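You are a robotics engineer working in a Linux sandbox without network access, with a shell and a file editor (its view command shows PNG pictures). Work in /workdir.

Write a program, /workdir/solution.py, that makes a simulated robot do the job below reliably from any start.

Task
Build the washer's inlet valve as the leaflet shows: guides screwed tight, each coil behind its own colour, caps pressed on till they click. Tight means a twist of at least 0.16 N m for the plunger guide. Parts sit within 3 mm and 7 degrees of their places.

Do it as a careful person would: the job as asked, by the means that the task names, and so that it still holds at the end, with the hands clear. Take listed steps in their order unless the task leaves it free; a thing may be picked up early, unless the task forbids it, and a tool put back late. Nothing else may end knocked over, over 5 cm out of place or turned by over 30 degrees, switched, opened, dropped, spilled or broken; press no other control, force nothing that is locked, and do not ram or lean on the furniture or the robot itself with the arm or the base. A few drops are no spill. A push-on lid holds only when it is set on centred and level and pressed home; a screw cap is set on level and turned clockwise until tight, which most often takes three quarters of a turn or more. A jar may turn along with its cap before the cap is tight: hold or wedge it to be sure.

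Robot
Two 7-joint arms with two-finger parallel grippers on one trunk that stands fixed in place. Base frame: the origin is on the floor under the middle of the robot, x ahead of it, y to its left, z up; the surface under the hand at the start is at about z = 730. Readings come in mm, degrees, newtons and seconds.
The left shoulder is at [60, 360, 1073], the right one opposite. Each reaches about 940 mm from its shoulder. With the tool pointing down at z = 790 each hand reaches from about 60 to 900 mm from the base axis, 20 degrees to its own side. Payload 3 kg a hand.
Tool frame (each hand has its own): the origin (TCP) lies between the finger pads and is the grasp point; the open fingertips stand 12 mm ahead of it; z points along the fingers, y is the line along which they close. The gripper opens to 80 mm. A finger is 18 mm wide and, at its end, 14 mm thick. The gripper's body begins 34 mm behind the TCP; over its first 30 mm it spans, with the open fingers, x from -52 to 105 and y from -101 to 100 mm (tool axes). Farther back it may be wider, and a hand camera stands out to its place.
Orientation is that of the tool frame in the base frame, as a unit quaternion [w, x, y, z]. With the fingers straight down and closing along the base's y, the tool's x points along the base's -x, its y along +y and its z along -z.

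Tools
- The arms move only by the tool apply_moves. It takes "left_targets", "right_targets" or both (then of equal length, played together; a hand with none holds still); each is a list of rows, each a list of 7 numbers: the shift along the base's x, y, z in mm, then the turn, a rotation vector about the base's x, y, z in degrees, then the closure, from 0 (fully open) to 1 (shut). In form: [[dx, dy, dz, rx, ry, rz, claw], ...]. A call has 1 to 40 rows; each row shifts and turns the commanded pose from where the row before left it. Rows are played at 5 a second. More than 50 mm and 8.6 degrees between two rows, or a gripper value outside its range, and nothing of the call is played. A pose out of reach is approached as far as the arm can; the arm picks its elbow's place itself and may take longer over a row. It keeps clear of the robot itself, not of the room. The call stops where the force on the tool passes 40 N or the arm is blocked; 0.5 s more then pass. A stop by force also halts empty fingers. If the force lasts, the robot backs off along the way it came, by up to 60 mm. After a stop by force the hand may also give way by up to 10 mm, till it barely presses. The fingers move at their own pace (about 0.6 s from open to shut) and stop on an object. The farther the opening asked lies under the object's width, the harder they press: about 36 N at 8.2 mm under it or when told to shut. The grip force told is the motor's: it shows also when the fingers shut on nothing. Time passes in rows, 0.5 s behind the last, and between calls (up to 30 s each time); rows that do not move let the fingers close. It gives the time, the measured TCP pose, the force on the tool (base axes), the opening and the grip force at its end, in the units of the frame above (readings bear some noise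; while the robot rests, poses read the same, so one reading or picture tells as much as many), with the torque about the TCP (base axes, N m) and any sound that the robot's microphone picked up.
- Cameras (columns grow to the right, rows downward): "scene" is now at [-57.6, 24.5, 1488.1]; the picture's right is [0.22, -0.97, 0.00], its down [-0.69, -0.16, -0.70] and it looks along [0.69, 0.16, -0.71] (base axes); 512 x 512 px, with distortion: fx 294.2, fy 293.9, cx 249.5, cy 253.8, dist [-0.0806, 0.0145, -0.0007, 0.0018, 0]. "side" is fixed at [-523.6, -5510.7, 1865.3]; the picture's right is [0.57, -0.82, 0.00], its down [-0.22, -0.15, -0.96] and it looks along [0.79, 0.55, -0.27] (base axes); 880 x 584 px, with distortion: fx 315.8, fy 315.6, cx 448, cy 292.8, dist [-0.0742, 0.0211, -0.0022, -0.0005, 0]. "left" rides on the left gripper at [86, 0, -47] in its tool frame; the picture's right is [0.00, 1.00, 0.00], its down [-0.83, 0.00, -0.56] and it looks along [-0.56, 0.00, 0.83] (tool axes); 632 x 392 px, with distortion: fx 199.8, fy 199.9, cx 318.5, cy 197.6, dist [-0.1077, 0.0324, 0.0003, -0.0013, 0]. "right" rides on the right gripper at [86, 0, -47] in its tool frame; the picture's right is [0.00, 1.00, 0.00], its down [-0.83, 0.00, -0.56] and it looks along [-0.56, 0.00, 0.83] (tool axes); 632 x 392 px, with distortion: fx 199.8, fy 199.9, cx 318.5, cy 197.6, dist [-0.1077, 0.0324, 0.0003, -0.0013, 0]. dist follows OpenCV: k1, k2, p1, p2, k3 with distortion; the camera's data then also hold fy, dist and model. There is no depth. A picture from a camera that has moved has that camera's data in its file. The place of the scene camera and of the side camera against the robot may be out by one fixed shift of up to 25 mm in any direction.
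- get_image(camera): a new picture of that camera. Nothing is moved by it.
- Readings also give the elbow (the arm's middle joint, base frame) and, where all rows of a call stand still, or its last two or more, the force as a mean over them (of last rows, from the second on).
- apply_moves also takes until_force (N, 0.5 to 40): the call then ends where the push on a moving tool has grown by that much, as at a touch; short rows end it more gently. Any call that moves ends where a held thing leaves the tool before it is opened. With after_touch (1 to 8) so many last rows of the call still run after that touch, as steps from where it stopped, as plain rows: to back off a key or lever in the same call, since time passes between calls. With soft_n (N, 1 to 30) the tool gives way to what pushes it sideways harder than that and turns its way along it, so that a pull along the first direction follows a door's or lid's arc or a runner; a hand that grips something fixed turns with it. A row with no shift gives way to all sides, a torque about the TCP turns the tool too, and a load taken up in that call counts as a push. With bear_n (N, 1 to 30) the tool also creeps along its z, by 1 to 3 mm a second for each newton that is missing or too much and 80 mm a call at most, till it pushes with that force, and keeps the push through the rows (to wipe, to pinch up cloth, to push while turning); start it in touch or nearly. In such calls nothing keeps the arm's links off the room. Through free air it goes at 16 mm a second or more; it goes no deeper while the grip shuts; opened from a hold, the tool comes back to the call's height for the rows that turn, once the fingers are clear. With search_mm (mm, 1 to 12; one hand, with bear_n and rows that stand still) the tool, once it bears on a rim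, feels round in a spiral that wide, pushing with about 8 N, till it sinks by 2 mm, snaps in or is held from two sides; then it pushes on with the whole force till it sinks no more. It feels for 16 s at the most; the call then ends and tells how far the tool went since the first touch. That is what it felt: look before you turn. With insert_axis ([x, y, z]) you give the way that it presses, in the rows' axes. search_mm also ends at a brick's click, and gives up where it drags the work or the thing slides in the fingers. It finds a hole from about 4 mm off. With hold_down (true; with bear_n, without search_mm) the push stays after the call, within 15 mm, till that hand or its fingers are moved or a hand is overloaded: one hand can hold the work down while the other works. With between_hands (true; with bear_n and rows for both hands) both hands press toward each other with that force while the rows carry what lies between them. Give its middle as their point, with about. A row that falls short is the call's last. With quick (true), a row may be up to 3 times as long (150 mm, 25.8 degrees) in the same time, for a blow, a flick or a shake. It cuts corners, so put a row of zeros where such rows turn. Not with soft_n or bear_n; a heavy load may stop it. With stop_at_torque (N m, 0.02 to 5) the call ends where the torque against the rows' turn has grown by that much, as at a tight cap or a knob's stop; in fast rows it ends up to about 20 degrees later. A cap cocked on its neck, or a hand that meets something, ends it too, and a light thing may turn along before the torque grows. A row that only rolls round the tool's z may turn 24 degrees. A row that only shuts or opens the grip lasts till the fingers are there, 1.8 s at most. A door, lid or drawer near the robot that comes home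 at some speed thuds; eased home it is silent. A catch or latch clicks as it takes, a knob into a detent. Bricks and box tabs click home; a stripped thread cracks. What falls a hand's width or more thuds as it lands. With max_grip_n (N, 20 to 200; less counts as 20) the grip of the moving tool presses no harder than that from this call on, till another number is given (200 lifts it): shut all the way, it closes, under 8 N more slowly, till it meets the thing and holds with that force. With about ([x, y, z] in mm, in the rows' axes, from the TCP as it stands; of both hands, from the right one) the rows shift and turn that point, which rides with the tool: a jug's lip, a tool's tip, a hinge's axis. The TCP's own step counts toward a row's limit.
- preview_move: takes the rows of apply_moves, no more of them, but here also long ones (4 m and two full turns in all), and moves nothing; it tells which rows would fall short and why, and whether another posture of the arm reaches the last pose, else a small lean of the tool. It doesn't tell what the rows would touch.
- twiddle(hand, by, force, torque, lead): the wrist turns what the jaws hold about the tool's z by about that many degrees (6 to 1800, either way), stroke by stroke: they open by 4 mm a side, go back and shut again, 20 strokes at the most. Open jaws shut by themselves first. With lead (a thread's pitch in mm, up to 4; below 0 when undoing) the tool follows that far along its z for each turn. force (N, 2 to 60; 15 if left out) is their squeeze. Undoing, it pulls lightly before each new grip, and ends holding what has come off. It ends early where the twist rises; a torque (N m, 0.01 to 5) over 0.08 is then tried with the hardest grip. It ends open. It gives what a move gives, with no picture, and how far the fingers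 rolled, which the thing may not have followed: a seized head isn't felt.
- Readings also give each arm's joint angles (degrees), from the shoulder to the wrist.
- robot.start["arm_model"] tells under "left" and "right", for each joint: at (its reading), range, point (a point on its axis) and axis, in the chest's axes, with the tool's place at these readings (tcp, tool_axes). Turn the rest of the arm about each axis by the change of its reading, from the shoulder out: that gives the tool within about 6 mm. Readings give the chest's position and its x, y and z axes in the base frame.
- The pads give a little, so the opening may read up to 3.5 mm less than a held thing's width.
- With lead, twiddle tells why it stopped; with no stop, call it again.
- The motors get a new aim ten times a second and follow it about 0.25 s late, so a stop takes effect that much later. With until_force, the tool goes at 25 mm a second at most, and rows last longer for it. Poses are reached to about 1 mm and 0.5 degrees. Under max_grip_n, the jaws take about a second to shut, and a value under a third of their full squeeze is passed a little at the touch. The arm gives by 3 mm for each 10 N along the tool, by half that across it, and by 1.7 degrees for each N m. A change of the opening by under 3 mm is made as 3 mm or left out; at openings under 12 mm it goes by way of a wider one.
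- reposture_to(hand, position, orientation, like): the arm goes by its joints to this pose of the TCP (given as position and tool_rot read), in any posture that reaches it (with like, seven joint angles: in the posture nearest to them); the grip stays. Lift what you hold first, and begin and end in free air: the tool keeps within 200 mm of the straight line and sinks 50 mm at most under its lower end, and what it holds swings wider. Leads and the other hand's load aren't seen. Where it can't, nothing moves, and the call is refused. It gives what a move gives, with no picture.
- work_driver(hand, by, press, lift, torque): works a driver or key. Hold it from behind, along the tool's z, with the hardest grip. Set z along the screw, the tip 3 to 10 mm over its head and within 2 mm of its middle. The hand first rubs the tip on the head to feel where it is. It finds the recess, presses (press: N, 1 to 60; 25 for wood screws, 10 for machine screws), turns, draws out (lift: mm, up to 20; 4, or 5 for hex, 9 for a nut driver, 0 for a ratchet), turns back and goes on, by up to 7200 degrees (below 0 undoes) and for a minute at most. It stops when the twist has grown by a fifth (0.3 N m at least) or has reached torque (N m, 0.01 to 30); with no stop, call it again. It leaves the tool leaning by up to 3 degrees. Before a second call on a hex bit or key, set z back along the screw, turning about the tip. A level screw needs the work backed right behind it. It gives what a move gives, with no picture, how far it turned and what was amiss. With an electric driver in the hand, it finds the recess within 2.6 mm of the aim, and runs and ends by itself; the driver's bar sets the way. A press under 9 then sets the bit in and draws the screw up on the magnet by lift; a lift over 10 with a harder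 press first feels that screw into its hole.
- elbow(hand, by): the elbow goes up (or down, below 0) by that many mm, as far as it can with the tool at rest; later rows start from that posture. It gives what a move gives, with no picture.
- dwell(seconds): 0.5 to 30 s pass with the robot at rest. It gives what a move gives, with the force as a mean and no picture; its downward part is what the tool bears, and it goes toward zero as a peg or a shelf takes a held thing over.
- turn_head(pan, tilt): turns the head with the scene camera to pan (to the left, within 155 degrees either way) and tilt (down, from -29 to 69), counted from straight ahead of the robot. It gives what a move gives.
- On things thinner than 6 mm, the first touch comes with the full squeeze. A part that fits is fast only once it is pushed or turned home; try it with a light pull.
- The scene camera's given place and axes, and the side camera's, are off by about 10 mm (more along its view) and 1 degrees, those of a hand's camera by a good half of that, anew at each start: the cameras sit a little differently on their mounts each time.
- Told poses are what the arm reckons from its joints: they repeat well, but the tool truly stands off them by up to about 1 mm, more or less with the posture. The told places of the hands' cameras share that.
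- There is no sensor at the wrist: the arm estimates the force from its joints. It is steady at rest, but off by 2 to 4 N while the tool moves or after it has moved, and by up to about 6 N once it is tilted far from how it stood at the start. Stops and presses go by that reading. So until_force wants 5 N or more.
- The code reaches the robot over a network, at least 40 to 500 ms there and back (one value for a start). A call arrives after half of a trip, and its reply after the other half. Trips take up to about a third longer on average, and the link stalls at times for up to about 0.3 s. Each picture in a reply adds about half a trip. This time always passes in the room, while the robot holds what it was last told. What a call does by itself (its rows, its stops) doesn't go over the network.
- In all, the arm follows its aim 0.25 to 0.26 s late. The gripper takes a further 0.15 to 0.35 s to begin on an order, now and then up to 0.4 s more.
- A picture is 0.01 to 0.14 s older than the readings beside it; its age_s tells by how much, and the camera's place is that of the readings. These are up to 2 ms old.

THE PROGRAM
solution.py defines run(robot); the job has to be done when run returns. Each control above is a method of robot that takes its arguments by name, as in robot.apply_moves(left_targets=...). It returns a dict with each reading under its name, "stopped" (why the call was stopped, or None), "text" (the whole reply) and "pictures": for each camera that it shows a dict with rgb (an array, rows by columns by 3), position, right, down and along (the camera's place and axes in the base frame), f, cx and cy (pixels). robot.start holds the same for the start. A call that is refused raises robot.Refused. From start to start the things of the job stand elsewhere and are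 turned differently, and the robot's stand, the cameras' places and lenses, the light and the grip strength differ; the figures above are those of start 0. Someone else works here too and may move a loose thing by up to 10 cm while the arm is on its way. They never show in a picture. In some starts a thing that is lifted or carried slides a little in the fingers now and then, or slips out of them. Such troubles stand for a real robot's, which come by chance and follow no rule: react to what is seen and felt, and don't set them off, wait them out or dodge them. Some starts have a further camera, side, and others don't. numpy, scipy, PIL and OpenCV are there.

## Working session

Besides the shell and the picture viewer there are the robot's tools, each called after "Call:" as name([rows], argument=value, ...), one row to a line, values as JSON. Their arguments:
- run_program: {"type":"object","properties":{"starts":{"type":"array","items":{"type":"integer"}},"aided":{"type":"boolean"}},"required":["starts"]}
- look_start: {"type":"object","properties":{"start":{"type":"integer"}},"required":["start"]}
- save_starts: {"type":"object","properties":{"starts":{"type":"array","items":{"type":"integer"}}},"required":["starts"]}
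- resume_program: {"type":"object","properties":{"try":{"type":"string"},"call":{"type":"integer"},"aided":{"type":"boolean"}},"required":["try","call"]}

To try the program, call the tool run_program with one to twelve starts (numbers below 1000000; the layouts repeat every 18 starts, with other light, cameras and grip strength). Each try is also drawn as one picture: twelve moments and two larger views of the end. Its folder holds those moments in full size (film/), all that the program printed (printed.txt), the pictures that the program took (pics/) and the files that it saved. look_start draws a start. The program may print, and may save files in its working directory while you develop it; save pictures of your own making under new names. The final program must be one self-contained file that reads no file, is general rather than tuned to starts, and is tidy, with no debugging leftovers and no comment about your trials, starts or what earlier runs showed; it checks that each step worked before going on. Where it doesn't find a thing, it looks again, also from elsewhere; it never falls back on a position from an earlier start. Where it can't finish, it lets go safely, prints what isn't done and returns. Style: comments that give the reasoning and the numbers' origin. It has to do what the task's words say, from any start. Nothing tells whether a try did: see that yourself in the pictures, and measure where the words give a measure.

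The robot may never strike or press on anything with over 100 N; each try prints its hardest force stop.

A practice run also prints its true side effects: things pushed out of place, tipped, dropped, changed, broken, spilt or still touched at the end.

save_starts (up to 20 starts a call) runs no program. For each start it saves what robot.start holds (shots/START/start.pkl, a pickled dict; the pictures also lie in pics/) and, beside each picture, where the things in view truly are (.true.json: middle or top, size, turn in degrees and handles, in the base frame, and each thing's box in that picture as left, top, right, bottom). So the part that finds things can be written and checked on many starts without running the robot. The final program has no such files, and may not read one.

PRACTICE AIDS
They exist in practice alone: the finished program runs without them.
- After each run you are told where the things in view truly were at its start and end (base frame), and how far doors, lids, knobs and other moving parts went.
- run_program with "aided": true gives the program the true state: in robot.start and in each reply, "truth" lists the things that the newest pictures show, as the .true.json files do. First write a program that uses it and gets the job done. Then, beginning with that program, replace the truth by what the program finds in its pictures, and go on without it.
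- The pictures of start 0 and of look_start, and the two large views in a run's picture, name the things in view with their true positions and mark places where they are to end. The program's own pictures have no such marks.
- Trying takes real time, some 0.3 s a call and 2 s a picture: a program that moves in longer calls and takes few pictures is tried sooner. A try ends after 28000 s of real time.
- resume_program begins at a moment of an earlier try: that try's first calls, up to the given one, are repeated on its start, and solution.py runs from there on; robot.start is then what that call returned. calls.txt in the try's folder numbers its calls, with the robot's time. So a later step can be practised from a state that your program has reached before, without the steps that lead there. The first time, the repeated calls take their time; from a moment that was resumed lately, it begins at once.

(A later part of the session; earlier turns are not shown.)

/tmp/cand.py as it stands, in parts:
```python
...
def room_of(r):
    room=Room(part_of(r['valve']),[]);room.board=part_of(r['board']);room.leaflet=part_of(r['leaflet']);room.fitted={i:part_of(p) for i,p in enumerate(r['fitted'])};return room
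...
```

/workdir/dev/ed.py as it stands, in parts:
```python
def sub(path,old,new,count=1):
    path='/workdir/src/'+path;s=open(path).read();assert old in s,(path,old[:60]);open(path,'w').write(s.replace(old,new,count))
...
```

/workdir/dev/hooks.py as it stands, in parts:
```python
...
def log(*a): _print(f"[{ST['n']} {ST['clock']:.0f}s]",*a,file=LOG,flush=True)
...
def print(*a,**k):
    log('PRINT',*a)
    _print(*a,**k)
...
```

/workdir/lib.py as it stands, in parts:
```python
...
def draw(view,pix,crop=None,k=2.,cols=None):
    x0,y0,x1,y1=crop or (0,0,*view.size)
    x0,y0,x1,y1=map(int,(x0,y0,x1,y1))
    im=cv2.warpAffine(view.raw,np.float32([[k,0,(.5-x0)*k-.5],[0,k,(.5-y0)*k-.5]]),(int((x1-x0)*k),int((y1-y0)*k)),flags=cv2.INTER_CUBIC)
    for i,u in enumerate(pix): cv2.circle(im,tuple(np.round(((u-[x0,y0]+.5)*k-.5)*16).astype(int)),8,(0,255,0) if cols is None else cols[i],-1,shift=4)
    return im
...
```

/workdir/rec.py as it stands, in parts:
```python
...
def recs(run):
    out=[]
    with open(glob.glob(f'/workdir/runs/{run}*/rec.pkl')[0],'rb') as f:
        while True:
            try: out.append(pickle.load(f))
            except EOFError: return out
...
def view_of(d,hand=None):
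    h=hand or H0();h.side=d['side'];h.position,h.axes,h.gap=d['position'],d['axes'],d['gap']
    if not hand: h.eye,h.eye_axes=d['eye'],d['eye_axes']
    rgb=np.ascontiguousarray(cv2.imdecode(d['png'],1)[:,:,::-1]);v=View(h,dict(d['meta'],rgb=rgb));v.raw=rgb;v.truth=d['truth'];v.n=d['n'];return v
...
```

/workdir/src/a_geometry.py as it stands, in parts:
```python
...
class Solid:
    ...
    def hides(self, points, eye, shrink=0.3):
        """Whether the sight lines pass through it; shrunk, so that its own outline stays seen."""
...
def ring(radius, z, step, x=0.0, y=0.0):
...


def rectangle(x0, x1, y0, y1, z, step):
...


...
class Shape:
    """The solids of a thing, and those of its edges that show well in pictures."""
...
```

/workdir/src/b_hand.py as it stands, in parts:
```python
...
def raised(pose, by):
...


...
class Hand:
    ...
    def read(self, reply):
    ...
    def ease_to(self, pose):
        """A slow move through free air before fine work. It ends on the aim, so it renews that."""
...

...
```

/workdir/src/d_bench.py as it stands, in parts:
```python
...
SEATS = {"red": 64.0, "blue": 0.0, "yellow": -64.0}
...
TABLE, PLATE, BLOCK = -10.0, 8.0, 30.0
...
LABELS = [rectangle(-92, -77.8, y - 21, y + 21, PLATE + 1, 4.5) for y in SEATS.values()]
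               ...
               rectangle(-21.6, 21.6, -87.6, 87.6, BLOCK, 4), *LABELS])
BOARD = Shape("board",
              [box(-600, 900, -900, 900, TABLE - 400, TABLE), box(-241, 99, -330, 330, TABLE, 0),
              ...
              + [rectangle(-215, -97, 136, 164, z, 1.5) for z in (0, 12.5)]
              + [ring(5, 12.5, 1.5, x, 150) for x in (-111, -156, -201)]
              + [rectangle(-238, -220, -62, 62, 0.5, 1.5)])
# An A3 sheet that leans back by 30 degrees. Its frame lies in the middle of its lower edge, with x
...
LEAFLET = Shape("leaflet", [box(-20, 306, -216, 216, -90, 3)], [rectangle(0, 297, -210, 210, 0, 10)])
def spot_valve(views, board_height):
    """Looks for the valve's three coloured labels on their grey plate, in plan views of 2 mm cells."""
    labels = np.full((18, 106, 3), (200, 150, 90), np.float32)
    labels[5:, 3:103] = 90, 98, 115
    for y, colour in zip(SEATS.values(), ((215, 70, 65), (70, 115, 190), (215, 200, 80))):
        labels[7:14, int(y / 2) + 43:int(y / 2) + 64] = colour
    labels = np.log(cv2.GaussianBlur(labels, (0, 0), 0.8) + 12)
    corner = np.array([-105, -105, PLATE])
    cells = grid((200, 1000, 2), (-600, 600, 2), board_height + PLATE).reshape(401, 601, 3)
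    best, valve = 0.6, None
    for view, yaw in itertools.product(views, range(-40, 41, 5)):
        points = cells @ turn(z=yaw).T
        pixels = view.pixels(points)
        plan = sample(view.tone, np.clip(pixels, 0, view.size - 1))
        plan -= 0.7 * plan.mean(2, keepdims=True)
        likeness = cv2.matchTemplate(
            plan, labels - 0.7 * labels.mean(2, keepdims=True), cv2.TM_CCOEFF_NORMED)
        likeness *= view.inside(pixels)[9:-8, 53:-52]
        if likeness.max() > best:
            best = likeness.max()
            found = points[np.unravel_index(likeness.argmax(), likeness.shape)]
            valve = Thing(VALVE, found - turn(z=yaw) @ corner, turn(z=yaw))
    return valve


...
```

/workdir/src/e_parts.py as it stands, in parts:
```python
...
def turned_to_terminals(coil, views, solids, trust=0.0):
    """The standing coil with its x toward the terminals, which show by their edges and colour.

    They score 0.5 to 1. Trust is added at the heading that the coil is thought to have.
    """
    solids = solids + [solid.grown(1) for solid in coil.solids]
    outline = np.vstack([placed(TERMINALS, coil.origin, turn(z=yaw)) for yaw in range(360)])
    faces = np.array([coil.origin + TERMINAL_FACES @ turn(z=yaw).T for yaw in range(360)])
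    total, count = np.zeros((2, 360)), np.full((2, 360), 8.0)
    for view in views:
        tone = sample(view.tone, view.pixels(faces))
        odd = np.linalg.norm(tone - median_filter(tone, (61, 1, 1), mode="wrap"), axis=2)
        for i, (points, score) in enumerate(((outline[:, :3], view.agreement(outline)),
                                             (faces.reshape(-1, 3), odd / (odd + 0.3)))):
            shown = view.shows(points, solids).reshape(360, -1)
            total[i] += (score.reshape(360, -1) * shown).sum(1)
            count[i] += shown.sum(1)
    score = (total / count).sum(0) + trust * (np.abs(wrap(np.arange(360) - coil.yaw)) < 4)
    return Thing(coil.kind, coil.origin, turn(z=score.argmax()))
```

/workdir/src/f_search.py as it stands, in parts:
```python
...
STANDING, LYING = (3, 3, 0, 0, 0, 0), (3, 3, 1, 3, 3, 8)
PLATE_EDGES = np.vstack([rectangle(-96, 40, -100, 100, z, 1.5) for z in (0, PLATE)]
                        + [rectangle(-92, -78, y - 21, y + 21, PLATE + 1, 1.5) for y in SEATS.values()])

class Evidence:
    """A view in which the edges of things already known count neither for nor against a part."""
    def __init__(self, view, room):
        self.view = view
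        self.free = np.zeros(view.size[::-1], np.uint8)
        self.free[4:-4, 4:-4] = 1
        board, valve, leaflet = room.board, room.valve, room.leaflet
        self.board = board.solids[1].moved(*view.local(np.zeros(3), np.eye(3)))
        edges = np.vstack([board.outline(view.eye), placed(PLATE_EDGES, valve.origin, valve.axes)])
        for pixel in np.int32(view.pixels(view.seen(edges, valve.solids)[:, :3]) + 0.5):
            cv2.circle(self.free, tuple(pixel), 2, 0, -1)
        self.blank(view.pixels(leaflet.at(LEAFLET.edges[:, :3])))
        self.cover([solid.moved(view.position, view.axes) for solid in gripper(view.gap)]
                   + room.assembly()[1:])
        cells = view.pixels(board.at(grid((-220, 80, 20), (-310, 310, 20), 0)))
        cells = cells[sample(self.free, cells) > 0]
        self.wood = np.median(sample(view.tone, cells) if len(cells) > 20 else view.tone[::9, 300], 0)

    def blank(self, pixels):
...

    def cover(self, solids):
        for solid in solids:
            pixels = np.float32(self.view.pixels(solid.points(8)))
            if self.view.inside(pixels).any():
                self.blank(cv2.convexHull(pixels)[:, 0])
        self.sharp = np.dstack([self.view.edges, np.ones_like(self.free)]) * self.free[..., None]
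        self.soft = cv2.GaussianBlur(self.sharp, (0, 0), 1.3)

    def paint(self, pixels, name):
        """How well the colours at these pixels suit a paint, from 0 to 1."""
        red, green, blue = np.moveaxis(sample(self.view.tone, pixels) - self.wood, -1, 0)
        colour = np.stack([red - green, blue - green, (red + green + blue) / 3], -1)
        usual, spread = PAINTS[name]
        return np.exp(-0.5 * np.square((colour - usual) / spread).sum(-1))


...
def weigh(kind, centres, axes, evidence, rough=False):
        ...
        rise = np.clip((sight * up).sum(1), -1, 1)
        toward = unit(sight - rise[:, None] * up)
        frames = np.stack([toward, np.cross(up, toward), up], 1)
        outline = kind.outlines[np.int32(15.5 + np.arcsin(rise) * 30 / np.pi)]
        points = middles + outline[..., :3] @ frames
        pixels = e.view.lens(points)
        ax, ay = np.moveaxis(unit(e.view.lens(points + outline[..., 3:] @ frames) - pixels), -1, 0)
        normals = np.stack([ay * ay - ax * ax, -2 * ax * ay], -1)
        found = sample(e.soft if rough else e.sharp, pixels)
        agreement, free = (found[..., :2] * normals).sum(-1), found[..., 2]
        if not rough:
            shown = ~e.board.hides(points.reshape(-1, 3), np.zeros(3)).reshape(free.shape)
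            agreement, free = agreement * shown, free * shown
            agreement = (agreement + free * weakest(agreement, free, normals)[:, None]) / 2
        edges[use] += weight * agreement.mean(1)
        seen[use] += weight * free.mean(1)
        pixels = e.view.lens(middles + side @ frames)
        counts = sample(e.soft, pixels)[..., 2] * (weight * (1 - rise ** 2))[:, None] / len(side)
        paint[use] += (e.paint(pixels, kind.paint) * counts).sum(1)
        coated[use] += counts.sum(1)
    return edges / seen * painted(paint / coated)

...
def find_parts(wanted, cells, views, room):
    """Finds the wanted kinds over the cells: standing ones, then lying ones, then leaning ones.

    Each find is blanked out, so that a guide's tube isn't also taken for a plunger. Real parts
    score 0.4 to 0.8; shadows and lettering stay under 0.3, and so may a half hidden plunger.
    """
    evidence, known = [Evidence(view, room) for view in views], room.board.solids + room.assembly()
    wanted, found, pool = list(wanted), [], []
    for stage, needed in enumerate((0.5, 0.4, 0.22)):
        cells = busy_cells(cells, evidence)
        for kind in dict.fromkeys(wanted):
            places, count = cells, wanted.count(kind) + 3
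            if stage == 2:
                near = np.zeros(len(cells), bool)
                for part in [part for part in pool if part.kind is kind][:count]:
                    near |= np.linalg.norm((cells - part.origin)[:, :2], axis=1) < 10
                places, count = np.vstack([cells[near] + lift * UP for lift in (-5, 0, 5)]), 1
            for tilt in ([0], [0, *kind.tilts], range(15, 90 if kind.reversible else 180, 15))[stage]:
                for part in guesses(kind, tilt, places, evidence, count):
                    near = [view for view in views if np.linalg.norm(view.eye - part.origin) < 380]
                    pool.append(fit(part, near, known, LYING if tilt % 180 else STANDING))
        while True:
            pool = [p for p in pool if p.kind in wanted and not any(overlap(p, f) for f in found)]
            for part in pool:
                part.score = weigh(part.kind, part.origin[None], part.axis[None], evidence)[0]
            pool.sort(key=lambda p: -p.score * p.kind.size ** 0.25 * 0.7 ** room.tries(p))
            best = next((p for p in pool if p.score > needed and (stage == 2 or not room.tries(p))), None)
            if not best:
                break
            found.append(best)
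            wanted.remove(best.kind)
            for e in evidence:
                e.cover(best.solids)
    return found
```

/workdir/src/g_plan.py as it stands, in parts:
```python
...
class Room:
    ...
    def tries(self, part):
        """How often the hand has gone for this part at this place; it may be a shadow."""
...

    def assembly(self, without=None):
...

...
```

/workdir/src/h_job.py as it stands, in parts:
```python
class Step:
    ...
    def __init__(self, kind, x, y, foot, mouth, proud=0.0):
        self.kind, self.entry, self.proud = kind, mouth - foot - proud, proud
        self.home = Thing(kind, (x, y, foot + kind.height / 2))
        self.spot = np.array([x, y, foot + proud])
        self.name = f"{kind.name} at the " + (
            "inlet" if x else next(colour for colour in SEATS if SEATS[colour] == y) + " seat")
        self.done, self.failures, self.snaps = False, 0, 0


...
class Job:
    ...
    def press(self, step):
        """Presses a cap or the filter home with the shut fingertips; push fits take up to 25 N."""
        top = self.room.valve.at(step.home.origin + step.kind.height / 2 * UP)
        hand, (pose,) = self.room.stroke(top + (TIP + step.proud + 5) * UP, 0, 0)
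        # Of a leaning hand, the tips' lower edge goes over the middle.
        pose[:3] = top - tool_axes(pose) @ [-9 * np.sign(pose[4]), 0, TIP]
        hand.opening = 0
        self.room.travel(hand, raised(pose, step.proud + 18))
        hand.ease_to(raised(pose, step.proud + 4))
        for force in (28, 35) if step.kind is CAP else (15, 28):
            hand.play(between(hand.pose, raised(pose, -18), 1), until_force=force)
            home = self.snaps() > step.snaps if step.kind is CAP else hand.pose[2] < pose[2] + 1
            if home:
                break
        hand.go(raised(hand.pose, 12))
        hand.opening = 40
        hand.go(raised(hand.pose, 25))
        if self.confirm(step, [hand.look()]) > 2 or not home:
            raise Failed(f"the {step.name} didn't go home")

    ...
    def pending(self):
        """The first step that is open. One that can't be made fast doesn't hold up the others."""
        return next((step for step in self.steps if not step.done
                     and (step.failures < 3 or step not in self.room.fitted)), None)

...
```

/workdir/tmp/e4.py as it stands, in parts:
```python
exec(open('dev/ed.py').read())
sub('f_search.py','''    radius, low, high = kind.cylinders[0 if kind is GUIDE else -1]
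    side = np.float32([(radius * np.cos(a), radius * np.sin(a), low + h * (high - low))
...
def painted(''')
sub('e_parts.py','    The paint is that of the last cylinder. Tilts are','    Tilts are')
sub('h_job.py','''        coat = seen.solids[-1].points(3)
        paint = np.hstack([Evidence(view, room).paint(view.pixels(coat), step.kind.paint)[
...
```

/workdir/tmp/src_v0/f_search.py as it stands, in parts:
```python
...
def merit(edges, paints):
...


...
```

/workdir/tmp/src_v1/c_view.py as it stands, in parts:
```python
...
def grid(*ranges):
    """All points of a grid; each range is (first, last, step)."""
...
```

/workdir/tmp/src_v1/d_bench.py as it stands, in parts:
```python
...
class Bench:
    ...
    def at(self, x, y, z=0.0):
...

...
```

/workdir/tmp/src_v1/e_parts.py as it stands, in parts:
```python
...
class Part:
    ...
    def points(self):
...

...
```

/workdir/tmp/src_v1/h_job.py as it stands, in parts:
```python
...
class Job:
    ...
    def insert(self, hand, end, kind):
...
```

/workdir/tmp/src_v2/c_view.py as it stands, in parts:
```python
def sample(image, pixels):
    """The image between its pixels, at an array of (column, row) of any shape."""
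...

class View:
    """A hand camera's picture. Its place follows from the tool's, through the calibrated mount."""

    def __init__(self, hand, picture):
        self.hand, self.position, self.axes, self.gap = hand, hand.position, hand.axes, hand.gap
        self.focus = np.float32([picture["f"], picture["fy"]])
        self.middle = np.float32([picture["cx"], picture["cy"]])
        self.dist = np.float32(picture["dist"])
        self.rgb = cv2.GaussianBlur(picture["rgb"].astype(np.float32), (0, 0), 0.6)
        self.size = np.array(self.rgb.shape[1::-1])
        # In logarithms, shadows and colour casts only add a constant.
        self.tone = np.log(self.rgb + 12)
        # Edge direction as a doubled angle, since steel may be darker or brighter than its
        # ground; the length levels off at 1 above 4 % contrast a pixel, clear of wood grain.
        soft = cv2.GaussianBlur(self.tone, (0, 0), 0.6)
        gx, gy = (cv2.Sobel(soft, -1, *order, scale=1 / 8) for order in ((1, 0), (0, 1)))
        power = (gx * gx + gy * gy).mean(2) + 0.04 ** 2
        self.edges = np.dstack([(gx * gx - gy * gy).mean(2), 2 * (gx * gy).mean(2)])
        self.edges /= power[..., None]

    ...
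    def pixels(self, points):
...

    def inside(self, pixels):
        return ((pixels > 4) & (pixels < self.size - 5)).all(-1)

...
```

```bash
cd /workdir && cat dev/hooks.py dev/sum.py dev/f.sh dev/ed.py; cat rec.py | head -80; ls runs | tail -20; ls tmp | head -100; nproc; free -m
```

```text
# ---------------- dev hooks ----------------
import pickle,time,traceback,re,os
np.set_printoptions(precision=1,suppress=True,linewidth=250)
LOG=open('log.txt','w');ST=dict(truth=[],clock=0,n=0,job=None)
def log(*a): _print(f"[{ST['n']} {ST['clock']:.0f}s]",*a,file=LOG,flush=True)
class Proxy:
    def __init__(s,r): s.r=r;s.start=r.start;s.Refused=r.Refused
    def __getattr__(s,name):
        def f(**k):
            o=getattr(s.r,name)(**k);ST['n']+=1
            if 'clock' in o: ST['clock']=o['clock']
            if name=='get_image': ST['truth']=o.get('truth') or []
            if name=='preview_move' and 'fall short' in o['text']: log('  preview',o['text'][:200].replace('\n',' '))
            if name in('apply_moves','reposture_to','elbow'):
                side=k.get('hand') or ('left' if 'left_targets' in k else 'right');opt={a:b for a,b in k.items() if 'targets' not in a and a!='max_grip_n'}
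                extra=[l[:200] for l in o['text'].split('\n') if l and not l.startswith(('left_','right_','chest','clock','head ','head:','stopped','stops so')) and 'joints allow' not in l and 'played' not in l[:40]]
                with open('moves.txt','a') as m: _print(ST['n'],ST['clock'],side[0],len(k.get(side+'_targets',[])),opt,o[side+'_position'],o[side+'_finger_gap'],o[side+'_force'],o[side+'_moment'],o[side+'_joint angles'],file=m)
                if o['stopped'] or extra or 'bear_n' in opt or name!='apply_moves':
                    log('  ',side[0],name[:5],opt,'z',o[side+'_position'][2],'gap',o[side+'_finger_gap'],'F',o[side+'_force'],'M',o[side+'_moment'],'STOP '+re.sub(r'stopped in row|\(\w+ hand\): |; the commanded.*','',o['stopped'])[:150] if o['stopped'] else '',extra or '')
            return o
        return f
def kind_of(name):
    for k,K in (('cap',CAP),('guide',GUIDE),('plunger',PLUNGER),*[(c+' coil',k) for c,k in COILS.items()],('filter',FILTER),('diaphragm',DIAPHRAGM),('valve body',VALVE)):
        if k in name: return K
def true_centre(t):
    c=np.array(t['centre'],float)
    if 'valve body' in t['name']: return c+turn(z=t['yaw']+90)@[26,0,-21]
    return c-2.5*turn(z=t['yaw'])[:,1] if 'coil' in t['name'] and 'cap' not in t['name'] else c
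def nearest(part,truth=None):
    T=[t for t in (ST['truth'] if truth is None else truth) if kind_of(t['name']) is part.kind]
    return min(T,key=lambda t:np.linalg.norm(true_centre(t)-part.origin)) if T else None
def vs(part,truth=None):
    t=nearest(part,truth)
    return f"err {part.origin-true_centre(t)} tilt {part.tilt:.0f}/{t['tilt']} head {heading(part.axis) if part.tilt>8 else part.yaw-90:.0f}/{t['yaw']:.0f}" if t else ''
_vi=View.__init__
def vinit(s,hand,pic):
    _vi(s,hand,pic);s.truth=ST['truth'];s.raw=cv2.imencode('.png',pic['rgb'][:,:,::-1])[1];s.meta={k:v for k,v in pic.items() if k!='rgb'};s.n=ST['n']
View.__init__=vinit
def pv(v): return dict(side=v.hand.side,position=v.position,axes=v.axes,gap=v.gap,png=v.raw,meta=v.meta,truth=v.truth,n=v.n,eye=v.hand.eye,eye_axes=v.hand.eye_axes)
def pp(p): return (p.kind.name,p.origin,p.axes)
def ps(S): return [(s.centre,s.half,s.axes) for s in S]
def record(**k):
    with open('rec.pkl','ab') as f: pickle.dump(k,f)
_measure=measure
def measure(part,views,solids,*a,**k):
    seen,score=_measure(part,views,solids,*a,**k);st=traceback.extract_stack();who=st[-2].name
    T=[t for v in views for t in v.truth]
    d=seen.origin-part.origin
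    if who=='check_hold' and (t:=nearest(part,T)): who+=f' true {(true_centre(t)-part.origin)@views[0].axes}'.replace(' ','_')
    ang=wrap(seen.yaw-part.yaw) if part.kind is VALVE else np.degrees(np.arccos(min(1,seen.axis@part.axis)))
    log(f'  {who} {part.kind.name} v{len(views)} sc {score:.2f} moved {d} {ang:.1f}',vs(seen,T))
    record(what=st[-2].name,part=pp(part),seen=pp(seen),views=[pv(v) for v in views],solids=ps(solids),n=ST['n'],args=a)
    return seen,score
_search=Job.search
def search(s,views,*a,**k):
    t0=time.process_time();out=_search(s,views,*a,**k);R=s.room;T=[t for v in views for t in v.truth];loc=lambda p:(p-R.board.origin)@R.board.axes
    log('search',len(R.loose),'fitted',len(R.fitted),f'views {len(views)} {time.process_time()-t0:.0f}s','valve',R.valve.origin,round(R.valve.yaw,2),'leaflet',loc(R.leaflet.origin),round(R.leaflet.yaw,1))
    for p in R.loose:
        t=nearest(p,T)
        if p.score<.42 or p.tilt>8 or t and np.linalg.norm(true_centre(t)-p.origin)>2.5: log('    ',p.kind.name,loc(p.origin),f'{p.score:.2f} tilt {p.tilt:.0f}',vs(p,T))
    seen={}
    for t in T:
        if kind_of(t['name']) not in (None,VALVE): seen[t['name'],tuple(np.round(np.array(t['centre'])/8))]=t
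    for t in seen.values():
        if all(p.kind is not kind_of(t['name']) or np.linalg.norm(p.origin-true_centre(t))>5 for p in R.loose+R.valve.bears(R.fitted.values())): log('     MISS',t['name'],(true_centre(t)-R.valve.origin)@R.valve.axes,'tilt',t['tilt'])
    record(what='search',views=[pv(v) for v in views],board=pp(R.board),valve=pp(R.valve),leaflet=pp(R.leaflet),fitted=[pp(p) for p in R.fitted.values()],loose=[pp(p) for p in R.loose],n=ST['n'])
    return out
Job.search=search
_move=Planner.move
def move(s,*a,**k):
    t0=time.process_time();m=_move(s,*a,**k);room,part=s.room,s.part
    log('plan',part.kind.name,(part.origin-room.board.origin)@room.board.axes,f'{time.process_time()-t0:.0f}s',m and f'{m[0].hand.side} {m[0].pose[3:]} -> {m[0].pose_for(*m[1])[3:]} lv {m[0].level:.0f} c {m[0].contact} skew {m[0].skew} play {m[0].play}')
    if not m: record(what='plan',views=[],part=pp(part),args=(a,k),board=pp(room.board),valve=pp(room.valve),leaflet=pp(room.leaflet),fitted=[pp(p) for p in room.fitted.values()],loose=[pp(p) for p in room.loose if p is not part],n=ST['n'])
    return m
Planner.move=move
_terminals=turned_to_terminals
def turned_to_terminals(coil,views,*a):
    out=_terminals(coil,views,*a);log('  terminals',round(out.yaw),vs(out,[t for v in views for t in v.truth]));return out
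_stroke=Room.stroke
def stroke(s,*a):
    t0=time.process_time();h,run=_stroke(s,*a);log('stroke',h.side,run[0][3:],run[-1][3:],f'{time.process_time()-t0:.0f}s');return h,run
Room.stroke=stroke
DROP=0.3
_cross=Room.cross;RNG=np.random.default_rng()
def cross(s,hand,goal,load=None):
    if load is None or traceback.extract_stack()[-3].name!='mount' or RNG.random()>=DROP: return _cross(s,hand,goal,load)
    def go(*stops):
        poses=[hand.pose]
        for stop in stops: poses+=between(poses[-1],stop)
        k=int(RNG.integers(3,len(poses)+2));poses+=[poses[-1]]*4
        if k>36: k=36
        rows,aim=hand.rows(poses[1:k+3])
        for r in rows[hand.side+'_targets'][-3:]: r[6]=1-min(80,hand.gap+12)/80
        log('INJECT drop of',load.kind.name,'at',(poses[k][:3]-s.valve.origin)@s.valve.axes)
        hand.read(hand.robot.apply_moves(**rows));hand.aim=(hand.position,hand.axes) if hand.reply['stopped'] else aim
        hand.opening=min(80,hand.gap+12);hand.stay(4);hand.jaws(0)
        raise Failed('dropped on purpose')
    hand.go=go
    try: _cross(s,hand,goal,load)
    finally: del hand.go
Room.cross=cross
_gauge=Job.gauge
def gauge(s,step,views):
    out=_gauge(s,step,views)
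    if out is None: log('  gauge NONE',step.name)
    return out
Job.gauge=gauge
_run=run
_print=print
def print(*a,**k):
    log('PRINT',*a)
    _print(*a,**k)
def run(robot):
    try: _run(Proxy(robot))
    except Exception: log(traceback.format_exc());raise
    log('end')
"""compact summary of run logs: failures, stops, sounds, reach problems"""
import sys,glob,re
for run in sys.argv[1:]:
  for d in sorted(glob.glob(f'/workdir/runs/{run}*')):
    L=open(d+'/log.txt').read().split('\n');print('==',d.split('/')[-1],L[-2][:40]);what='';out=[]
    for l in L:
        m=re.match(r'\[(\d+) (\d+)s\] +(.*)',l)
        if not m:
            if l.strip(): out.append('\n'+l[:160])
            continue
        n,t,s=m.groups()
        if s.startswith('plan'): what=s.split()[1][:4]+(' NONE' if s.endswith('None') else '');out.append(f'\n{n} {s[:70]}') if s.endswith('None') else 0
        elif s.startswith('PRINT'): out.append(f'\n{n} {s[6:150]}\n  ')
        elif s.startswith(('INJECT','MISS','gauge NONE')): out.append(f'{n} {s[:80]};')
        elif s.startswith('search'): out.append(f'[{n} '+'/'.join(s.split()[1:7:2])+']')
        elif 'search_mm' in s: out.append(f'{n}:{what}:SEARCH')
        elif re.search("'until_force': (6|10|12)",s) and 'STOP' in s: out.append(f'{n}:{what}:touch{re.search(r"z ([0-9]+)",s).group(1)}')
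        elif 'stop_at_torque\': 0.3' in s and 'STOP' in s: out.append(f'{n}:tq')
        elif 'stop_at_torque' in s and 'torque grew' in s or 'heard: snap' in s and 'until_force' in s: pass
        elif s.startswith(('l repos','r repos')): out.append('R')
        elif re.match(r'[lr] (apply|repos|elbow)',s): out.append(f'\n{n} {what} '+re.sub(r' M \[.*?\]','',s)[:230]+'\n  ')
    print(' ',' '.join(out).replace('\n   \n','\n'))
f () 
{ 
    awk -v a=$2 -v b=$3 '{n=substr($1,2)+0; if(n>=a&&n<=b) print}' runs/$1/log.txt | sed 's/locate_valve valve body/LV/; s/the force on the tool changed by as much as was asked/touch/' | grep -v "LV v" | cut -c1-${4:-170}
}
def sub(path,old,new,count=1):
    path='/workdir/src/'+path;s=open(path).read();assert old in s,(path,old[:60]);open(path,'w').write(s.replace(old,new,count))
def cut(path,a,b,new):
    path='/workdir/src/'+path;s=open(path).read();i=s.index(a);j=s.index(b,i) if b else len(s);open(path,'w').write(s[:i]+new+s[j:])
from lib import *
def recs(run):
    out=[]
    with open(glob.glob(f'/workdir/runs/{run}*/rec.pkl')[0],'rb') as f:
        while True:
            try: out.append(pickle.load(f))
            except EOFError: return out
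KINDS={k.name:k for k in (VALVE,BOARD,LEAFLET,DIAPHRAGM,PLUNGER,GUIDE,CAP,FILTER,*COILS.values())}
def part_of(p): return Thing(KINDS[p[0]],p[1],p[2])
class H0: pass
def view_of(d,hand=None):
    h=hand or H0();h.side=d['side'];h.position,h.axes,h.gap=d['position'],d['axes'],d['gap']
    if not hand: h.eye,h.eye_axes=d['eye'],d['eye_axes']
    rgb=np.ascontiguousarray(cv2.imdecode(d['png'],1)[:,:,::-1]);v=View(h,dict(d['meta'],rgb=rgb));v.raw=rgb;v.truth=d['truth'];v.n=d['n'];return v
def solids_from(S): return [Solid(*s) for s in S]
def true_of(kind,truth,near):
    T=[t for t in truth if kind_of(t['name']) is kind]
    if not T: return None
    t=min(T,key=lambda t:np.linalg.norm(true_part(t).origin-near));return true_part(t).origin,t['tilt'],t['yaw']
020_start37
020_start43
020_start48
021_start0
022_start38
022_start40
022_start44
022_start45
022_start46
022_start50
022_start51
022_start54
023_start55
023_start56
023_start57
023_start59
023_start61
023_start65
023_start67
023_start71
a.png
an.py
b.png
ba1.pkl
body_collect.py
cal0.pkl
cal0.py
cal1.pkl
cal1.py
cal2.py
cand.py
cand2.py
cand3.py
cand4.py
cand_020_start36_170.pkl
cand_020_start36_34.pkl
cand_020_start37_34.pkl
cand_020_start37_424.pkl
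cand_020_start43_158.pkl
cand_020_start43_34.pkl
cand_020_start43_674.pkl
cand_020_start48_34.pkl
cand_020_start48_352.pkl
cand_022_start38_315.pkl
cand_022_start38_34.pkl
cand_022_start40_171.pkl
cand_022_start40_34.pkl
cand_022_start40_49.pkl
cand_022_start44_290.pkl
cand_022_start44_34.pkl
cand_022_start44_601.pkl
cand_022_start45_311.pkl
cand_022_start45_34.pkl
cand_022_start46_154.pkl
cand_022_start46_34.pkl
cand_022_start50_290.pkl
cand_022_start50_34.pkl
cand_022_start51_304.pkl
cand_022_start51_34.pkl
cand_022_start51_522.pkl
coil0.py
coil1.py
coil2.py
col.py
det.py
det2.py
e1.py
e2.py
e3.py
e4.py
f2.py
feas.py
gauge1.py
gauge2.py
geo1.py
geo2.py
geo3.py
hand.py
hold1.py
hold2.py
layouts.pkl
left0.png
low.py
noise.py
o1
o2
plan1.py
r0.png
r1.png
r2.png
right0.png
scene0.png
scenes.png
slides.py
src_v0
src_v1
src_v2
term1.py
track.py
v1.py
v2.py
valve1.py
2
               total        used        free      shared  buff/cache   available
Mem:            3984         298        3759          13         100        3686
Swap:              0           0           0
```

```bash
cd /workdir && cat tmp/det2.py tmp/cand.py; df -h . | tail -1
```

```text
"""replays recorded searches against the truth"""
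from rec import *
from cand import room_of,loose_truth
def replay(run,r,verbose=True):
    room=room_of(r);V=[view_of(d) for d in r['views']];T=loose_truth(V,room)
    wanted=[s.kind for s in leaflet_steps()]
    for p in room.fitted.values(): wanted.remove(p.kind)
    cells=room.board.at(grid((-268,280,3),(-590,590,3),0));cells[:,2]=room.ground(cells);t=time.time()
    F=find_parts(wanted,cells,V,room);loc=lambda p:tuple(int(x) for x in ((p-room.board.origin)@room.board.axes)[:2]);out=[]
    for p in F:
        m=[t for t in T if t[0] is p.kind and np.linalg.norm(t[1]-p.origin)<5]
        if not m: out.append(f'FALSE {p.kind.name}{loc(p.origin)} t{p.tilt:.0f} {p.score:.2f}')
        else:
            T=[t for t in T if t is not m[0]];dt=abs(p.tilt-m[0][2]);dt=min(dt,abs(180-p.tilt-m[0][2])) if p.kind.reversible else dt
            if p.score<.42 or dt>7: out.append(f'{p.kind.name[:4]}{loc(p.origin)} t{p.tilt:.0f}/{m[0][2]} {p.score:.2f}')
    out+=[f'MISS {t[0].name}{loc(t[1])} t{t[2]}' for t in T]
    print(run,r['n'],f'v{len(V)} {time.time()-t:.0f}s',*out,sep=' | ',flush=True)
if __name__=='__main__':
    for spec in sys.argv[1:]:
        run,*ns=spec.split(':')
        for r in recs(run):
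            if r['what']=='search' and str(r['n']) in ns: replay(run,r)
"""true and false candidates with features, from recorded searches"""
from rec import *
GUIDE.tilts=(90,108.5);FILTER.tilts=(90,101)
def room_of(r):
    room=Room(part_of(r['valve']),[]);room.board=part_of(r['board']);room.leaflet=part_of(r['leaflet']);room.fitted={i:part_of(p) for i,p in enumerate(r['fitted'])};return room
def loose_truth(V,room):
    T=[]
    for v in V[::-1]:
        for t in v.truth:
            K=kind_of(t['name'])
            if not K: continue
            c=true_part(t).origin
            if any(k is K and np.linalg.norm(c-c2)<12 for k,c2,_ in T): continue
            if any(f.kind is K and np.linalg.norm(f.origin-c)<9 for f in room.valve.bears(room.fitted.values())): continue
            T.append((K,c,t['tilt']))
    return T
def feats(part,evidence):
    """per view: weight, outline(36,6), agreement(36), free(36), paint, coated"""
    kind=part.kind;out=[]
    radius, low, high = kind.cylinders[0 if kind is GUIDE else -1]
    side = np.float32([(radius * np.cos(a), radius * np.sin(a), low + h * (high - low)) for a in (-0.6, 0.6) for h in (0.3, 0.6)])
    for e in evidence:
        origin, camera = e.view.local(np.zeros(3), np.eye(3))
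        m = np.float32(origin + part.origin @ camera.T);d=np.linalg.norm(m)
        if not(e.view.inside(e.view.lens(m)) and d<420): continue
        up,sight=np.float32(part.axis@camera.T),-unit(m);rise=np.clip(sight@up,-1,1);toward=unit(sight-rise*up);fr=np.stack([toward,np.cross(up,toward),up])
        o=kind.outlines[int(15.5+np.arcsin(rise)*30/np.pi)];pts=m+o[:,:3]@fr;px=e.view.lens(pts)
        ax,ay=unit(e.view.lens(pts+o[:,3:]@fr)-px).T;f=sample(e.sharp,px)
        p2=e.view.lens(m+side@fr)
        out.append(dict(d=d,o=o,dirs=np.c_[ax,ay],a=f[:,0]*(ay*ay-ax*ax)-f[:,1]*2*ax*ay,free=f[:,2],paint=e.paint(p2,kind.paint),coat=sample(e.soft,p2)[:,2]*(1-rise**2),tone=sample(e.view.tone,p2)-e.wood))
    return out
def process(r):
    room=room_of(r);V=[view_of(d) for d in r['views']];T=loose_truth(V,room)
    ev=[Evidence(v,room) for v in V];known=room.board.solids+room.assembly();out=[];trues=[]
    def fitted(part): return fit(part,[v for v in V if np.linalg.norm(v.eye-part.origin)<380],known,LYING if 1<part.tilt<179 else STANDING)
    for K,c,tilt in T:
        if tilt<3 or tilt>177: tilt=round(tilt/180)*180
        if K.reversible and tilt==180: tilt=0
        axes=np.array([turn(z=h)@turn(y=tilt)@UP for h in (range(0,360,5) if tilt%180 else [0])])
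        s=weigh(K,np.tile(c,(len(axes),1)),axes,ev);p=fitted(Thing(K,c,axes_along(axes[s.argmax()])))
        trues.append(p)
    for p in trues: out.append((1,p.kind.name,(p.origin-room.board.origin)@room.board.axes,p.tilt,feats(p,ev)))
    for p in trues:
        for e in ev: e.cover(p.solids)
    cells=room.board.at(grid((-268,280,3),(-650,650,3),0));cells[:,2]=room.ground(cells);cells=busy_cells(cells,ev)
    for K in (DIAPHRAGM,PLUNGER,GUIDE,COILS['yellow'],COILS['blue'],COILS['red'],CAP,FILTER):
        for tilt in (0,)+K.tilts:
            for p in guesses(K,tilt,cells,ev,3):
                p=fitted(p)
                if not any(overlap(p,f) for f in trues): out.append((0,K.name,(p.origin-room.board.origin)@room.board.axes,p.tilt,feats(p,ev)))
    return out
if __name__=='__main__':
    k=int(sys.argv[1]);jobs=[]
    for run in sorted(glob.glob('runs/02[02]*'))[k::2]:
        R=[r for r in recs(run[5:]) if r['what']=='search'];use=[R[0]]+[r for r in R[1:] if len(r['views'])==12][:1]+[r for r in R[1:] if len(r['views'])>20][:1]
        for r in use:
            t=time.time();o=process(r);pickle.dump(o,open(f'tmp/cand_{run[5:]}_{r["n"]}.pkl','wb'));print(run,r['n'],len(o),round(time.time()-t),flush=True)
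/dev/vda        252G  6.1G   76G   8% /
```

```bash
cd /workdir && cp -r src tmp/src_v3 && cat > tmp/e5.py <<'EOF'
exec(open('dev/ed.py').read())
# memory: no stored tone / sharp
sub('c_view.py','''        # In logarithms, shadows and colour casts only add a constant.
        self.tone = np.log(self.rgb + 12)
''','')
sub('c_view.py','soft = cv2.GaussianBlur(self.tone, (0, 0), 0.6)','soft = cv2.GaussianBlur(tone(self.rgb), (0, 0), 0.6)')
sub('c_view.py','''class View:''','''def tone(rgb):
    """In logarithms, shadows and colour casts only add a constant; 12 keeps noise in black low."""
    return np.log(rgb + 12)


class View:''')
sub('c_view.py','''    def inside(self, pixels):''','''    def tones(self, pixels):
        return tone(sample(self.rgb, np.clip(pixels, 0, self.size - 1)))

    def inside(self, pixels):''')
sub('d_bench.py','labels = np.log(cv2.GaussianBlur(labels, (0, 0), 0.8) + 12)','labels = tone(cv2.GaussianBlur(labels, (0, 0), 0.8))')
sub('d_bench.py','plan = sample(view.tone, np.clip(pixels, 0, view.size - 1))','plan = view.tones(pixels)')
sub('e_parts.py','''        tone = sample(view.tone, view.pixels(faces))
        odd = np.linalg.norm(tone - median_filter(tone, (61, 1, 1), mode="wrap"), axis=2)''','''        tones = view.tones(view.pixels(faces))
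        odd = np.linalg.norm(tones - median_filter(tones, (61, 1, 1), mode="wrap"), axis=2)''')
sub('f_search.py','''        self.wood = np.median(sample(view.tone, cells) if len(cells) > 20 else view.tone[::9, 300], 0)''',
'''        self.wood = np.median(view.tones(cells if len(cells) > 20 else grid(300, (0, 390, 9))), 0)''')
sub('f_search.py','''        self.sharp = np.dstack([self.view.edges, np.ones_like(self.free)]) * self.free[..., None]
        self.soft = cv2.GaussianBlur(self.sharp, (0, 0), 1.3)
''','''        self.soft = cv2.GaussianBlur(self.sharp(), (0, 0), 1.3)

    def sharp(self):
        return np.dstack([self.view.edges, np.ones_like(self.free)]) * self.free[..., None]
''')
sub('f_search.py','sample(self.view.tone, pixels) - self.wood','self.view.tones(pixels) - self.wood')
sub('f_search.py','''        found = sample(e.soft if rough else e.sharp, pixels)
        agreement, free = (found[..., :2] * normals).sum(-1), found[..., 2]
        if not rough:
            shown = ~e.board.hides(points.reshape(-1, 3), np.zeros(3)).reshape(free.shape)
            agreement, free = agreement * shown, free * shown
''','''        if rough:
            found = sample(e.soft, pixels)
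            agreement, free = (found[..., :2] * normals).sum(-1), found[..., 2]
        else:
            free = sample(e.free, pixels) * ~e.board.hides(
                points.reshape(-1, 3), np.zeros(3)).reshape(points.shape[:2])
            agreement = (sample(e.view.edges, pixels) * normals).sum(-1) * free
''')
sub('f_search.py','''        self.soft = cv2.GaussianBlur(self.sharp(), (0, 0), 1.3)

    def sharp(self):
        return np.dstack([self.view.edges, np.ones_like(self.free)]) * self.free[..., None]
''','''        edges = np.dstack([self.view.edges, np.ones_like(self.free)])
        self.soft = cv2.GaussianBlur(edges * self.free[..., None], (0, 0), 1.3)
''')
# lettering
sub('d_bench.py','''BOARD = Shape("board",''','''TITLE = rectangle(-238, -220, -62, 62, 0.5, 1.5)
BOARD = Shape("board",''')
sub('d_bench.py','''              + [ring(5, 12.5, 1.5, x, 150) for x in (-111, -156, -201)]
              + [rectangle(-238, -220, -62, 62, 0.5, 1.5)])''','''              + [ring(5, 12.5, 1.5, x, 150) for x in (-111, -156, -201)])''')
sub('f_search.py','''PLATE_EDGES = np.vstack([rectangle(-96, 40, -100, 100, z, 1.5) for z in (0, PLATE)]
                        + [rectangle(-92, -78, y - 21, y + 21, PLATE + 1, 1.5) for y in SEATS.values()])''',
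'''PLATE_EDGES = np.vstack([rectangle(-96, 40, -100, 100, z, 1.5) for z in (0, PLATE)])''')
sub('f_search.py','''        self.blank(view.pixels(leaflet.at(LEAFLET.edges[:, :3])))
''','''        for thing, printed in [(leaflet, LEAFLET.edges), (board, TITLE)] + [(valve, x) for x in LABELS]:
            self.blank(view.pixels(thing.at(printed[:, :3])))
''')
sub('f_search.py','''            pool.sort(key=lambda p: -p.score * p.kind.size ** 0.25 * 0.7 ** room.tries(p))
''','''            pool.sort(key=merit, reverse=True)
''')
sub('f_search.py','''    evidence, known = [Evidence(view, room) for view in views], room.board.solids + room.assembly()
    wanted, found, pool = list(wanted), [], []
''','''    def merit(part):
        """Large parts first, as small ones fit their details; leaning ones and old errors last."""
        leaning = min(abs(part.tilt - tilt) for tilt in (0, *part.kind.tilts)) > 8
        return part.score * part.kind.size ** 0.25 * 0.7 ** (room.tries(part) + leaning / 2)

    evidence, known = [Evidence(view, room) for view in views], room.board.solids + room.assembly()
    wanted, found, pool = list(wanted), [], list(room.loose)
''')
# pending
sub('h_job.py','self.done, self.failures, self.snaps = False, 0, 0','self.done, self.failures, self.snaps, self.presses = False, 0, 0, 0')
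sub('h_job.py','''        """The first step that is open. One that can't be made fast doesn't hold up the others."""
        return next((step for step in self.steps if not step.done
                     and (step.failures < 3 or step not in self.room.fitted)), None)''','''        """The first step that is open. Nothing rests on a cap, so one that won't click is left."""
        return next((step for step in self.steps if not step.done
                     and (step.presses < 3 or step not in self.room.fitted)), None)''')
sub('h_job.py','''        hand.ease_to(raised(pose, step.proud + 4))
''','''        hand.ease_to(raised(pose, step.proud + 4))
        step.presses += 1
''')
EOF
python3 tmp/e5.py && sed -i 's/^DROP=0.3/DROP=0.0/' dev/hooks.py && ./mk.sh && cat lib.py | head -30; grep -n "\.tone\b\|\.sharp" src/*.py; python3 - <<'EOF'
import sys
sys.path.insert(0,'/workdir')
from rec import *
for run in ('023_start56','023_start55','023_start57'):
    print(run,[(r['n'],len(r['views'])) for r in recs(run) if r['what']=='search'])
EOF
```

```text
1805 solution.py
import glob,pickle,types,time,sys
exec(''.join(open(f).read() for f in sorted(glob.glob('/workdir/src/*.py'))))
from dv import data,show
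STARTS=[0,1,2]+list(range(21,36))
class FakeRobot:
    def __init__(s,start): s.start=start
def mkview(hand,v):
    hand.position,hand.axes,hand.gap=v['position'],v['axes'],v['gap'];w=View(hand,v['pic']);w.raw=v['pic']['rgb'];w.tag=v.get('tag');w.truth=v.get('truth');return w
def load(n,cal=None):
    d=data(n);H={s:Hand(FakeRobot(d['start']),s) for s in('left','right')}
    S=[]
    for s,h in H.items(): w=View(h,d['start']['pictures'][s]);w.raw=d['start']['pictures'][s]['rgb'];S.append(w)
    V=[mkview(H[v['side']],v) for v in d['views']]
    if cal:
        for s,h in H.items(): h.eye,h.eye_axes=cal[n][s][:2]
    return d,H,S,V
def draw(view,pix,crop=None,k=2.,cols=None):
    x0,y0,x1,y1=crop or (0,0,*view.size)
    x0,y0,x1,y1=map(int,(x0,y0,x1,y1))
    im=cv2.warpAffine(view.raw,np.float32([[k,0,(.5-x0)*k-.5],[0,k,(.5-y0)*k-.5]]),(int((x1-x0)*k),int((y1-y0)*k)),flags=cv2.INTER_CUBIC)
    for i,u in enumerate(pix): cv2.circle(im,tuple(np.round(((u-[x0,y0]+.5)*k-.5)*16).astype(int)),8,(0,255,0) if cols is None else cols[i],-1,shift=4)
    return im
def kind_of(name):
    for k,K in (('cap',CAP),('guide',GUIDE),('plunger',PLUNGER),*[(c+' coil',k) for c,k in COILS.items()],('filter',FILTER),('diaphragm',DIAPHRAGM)):
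        if k in name: return K
def truths(V):
    T={}
    for v in V:
        for t in [t for t in v.truth or [] if kind_of(t['name'])]: T[(t['name'],tuple(np.round(np.array(t['centre'])/1)))]=t
    return list(T.values())
023_start56 [(34, 16), (155, 12), (160, 14), (205, 12), (214, 16)]
023_start55 [(34, 16), (100, 12), (194, 12), (244, 12), (249, 14), (286, 32), (291, 34), (332, 12), (337, 14), (341, 16), (382, 36), (420, 54), (424, 56), (466, 12), (470, 14), (475, 16), (512, 34), (550, 52), (592, 12), (596, 14), (601, 16), (638, 34), (676, 52), (680, 54), (718, 12), (723, 14), (727, 16), (768, 36), (806, 54)]
023_start57 [(34, 16), (94, 12), (194, 12), (199, 14), (203, 16), (244, 36), (249, 38), (308, 12), (314, 14), (318, 16), (355, 34), (360, 36), (364, 38), (401, 56), (443, 12), (448, 14), (452, 16), (489, 34), (533, 12), (538, 14), (542, 16), (579, 34), (583, 36), (621, 54), (663, 12), (668, 14), (672, 16), (709, 34), (713, 36), (751, 54), (793, 12)]
```

```bash
cd /workdir && export PYTHONPATH=$PYTHONPATH:tmp && (python3 tmp/det2.py 023_start56:34:155:205:214 023_start55:34:100:194 > tmp/o1 2>&1 & python3 tmp/det2.py 023_start57:34:94 023_start59:34 023_start61:34 023_start65:34 023_start67:34 023_start71:34 > tmp/o2 2>&1; wait); cat tmp/o1 tmp/o2
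```

```text
023_start56 | 34 | v16 64s | diap(-13, 361) t105/103 0.39
023_start56 | 155 | v12 27s | plun(-12, 289) t0/0 0.38
023_start56 | 205 | v12 27s | filt(-186, -358) t89/90 0.42 | plun(-11, 289) t0/0 0.37
023_start56 | 214 | v16 48s | filt(-186, -358) t89/90 0.41 | plun(-11, 289) t0/0 0.33
023_start55 | 34 | v16 24s | plun(97, 281) t0/0 0.42
023_start55 | 100 | v12 16s | plun(96, 280) t0/0 0.41 | plun(-237, -56) t0/0 0.33
023_start55 | 194 | v12 6s
023_start57 | 34 | v16 25s
023_start57 | 94 | v12 16s
023_start59 | 34 | v16 39s | MISS diaphragm(-228, 35) t0
023_start61 | 34 | v16 24s
023_start65 | 34 | v16 23s
023_start67 | 34 | v16 25s
023_start71 | 34 | v16 11s
```

```bash
cd /workdir && export PYTHONPATH=$PYTHONPATH:tmp && cat > tmp/v3.py <<'EOF'
from rec import *
from cand import room_of
r=[r for r in recs('023_start59') if r['what']=='search'][0]
room=room_of(r);V=[view_of(d) for d in r['views']]
p=room.board.at([-228,10,5]);V.sort(key=lambda v:np.linalg.norm(v.eye-p))
ims=[]
for v in V[:8]:
    c=v.pixels(p[None])[0]
    if v.inside(c): ims.append(draw(v,v.pixels(room.board.at(TITLE[::4,:3])),(c[0]-75,c[1]-40,c[0]+75,c[1]+40),4))
ims=[cv2.resize(i,(600,320)) for i in ims][:4]
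while len(ims)<4: ims.append(ims[0]*0)
cv2.imwrite('tmp/a.png',np.vstack([np.hstack(ims[:2]),np.hstack(ims[2:])])[:,:,::-1])
EOF
python3 tmp/v3.py
```

```text
(no output)
```

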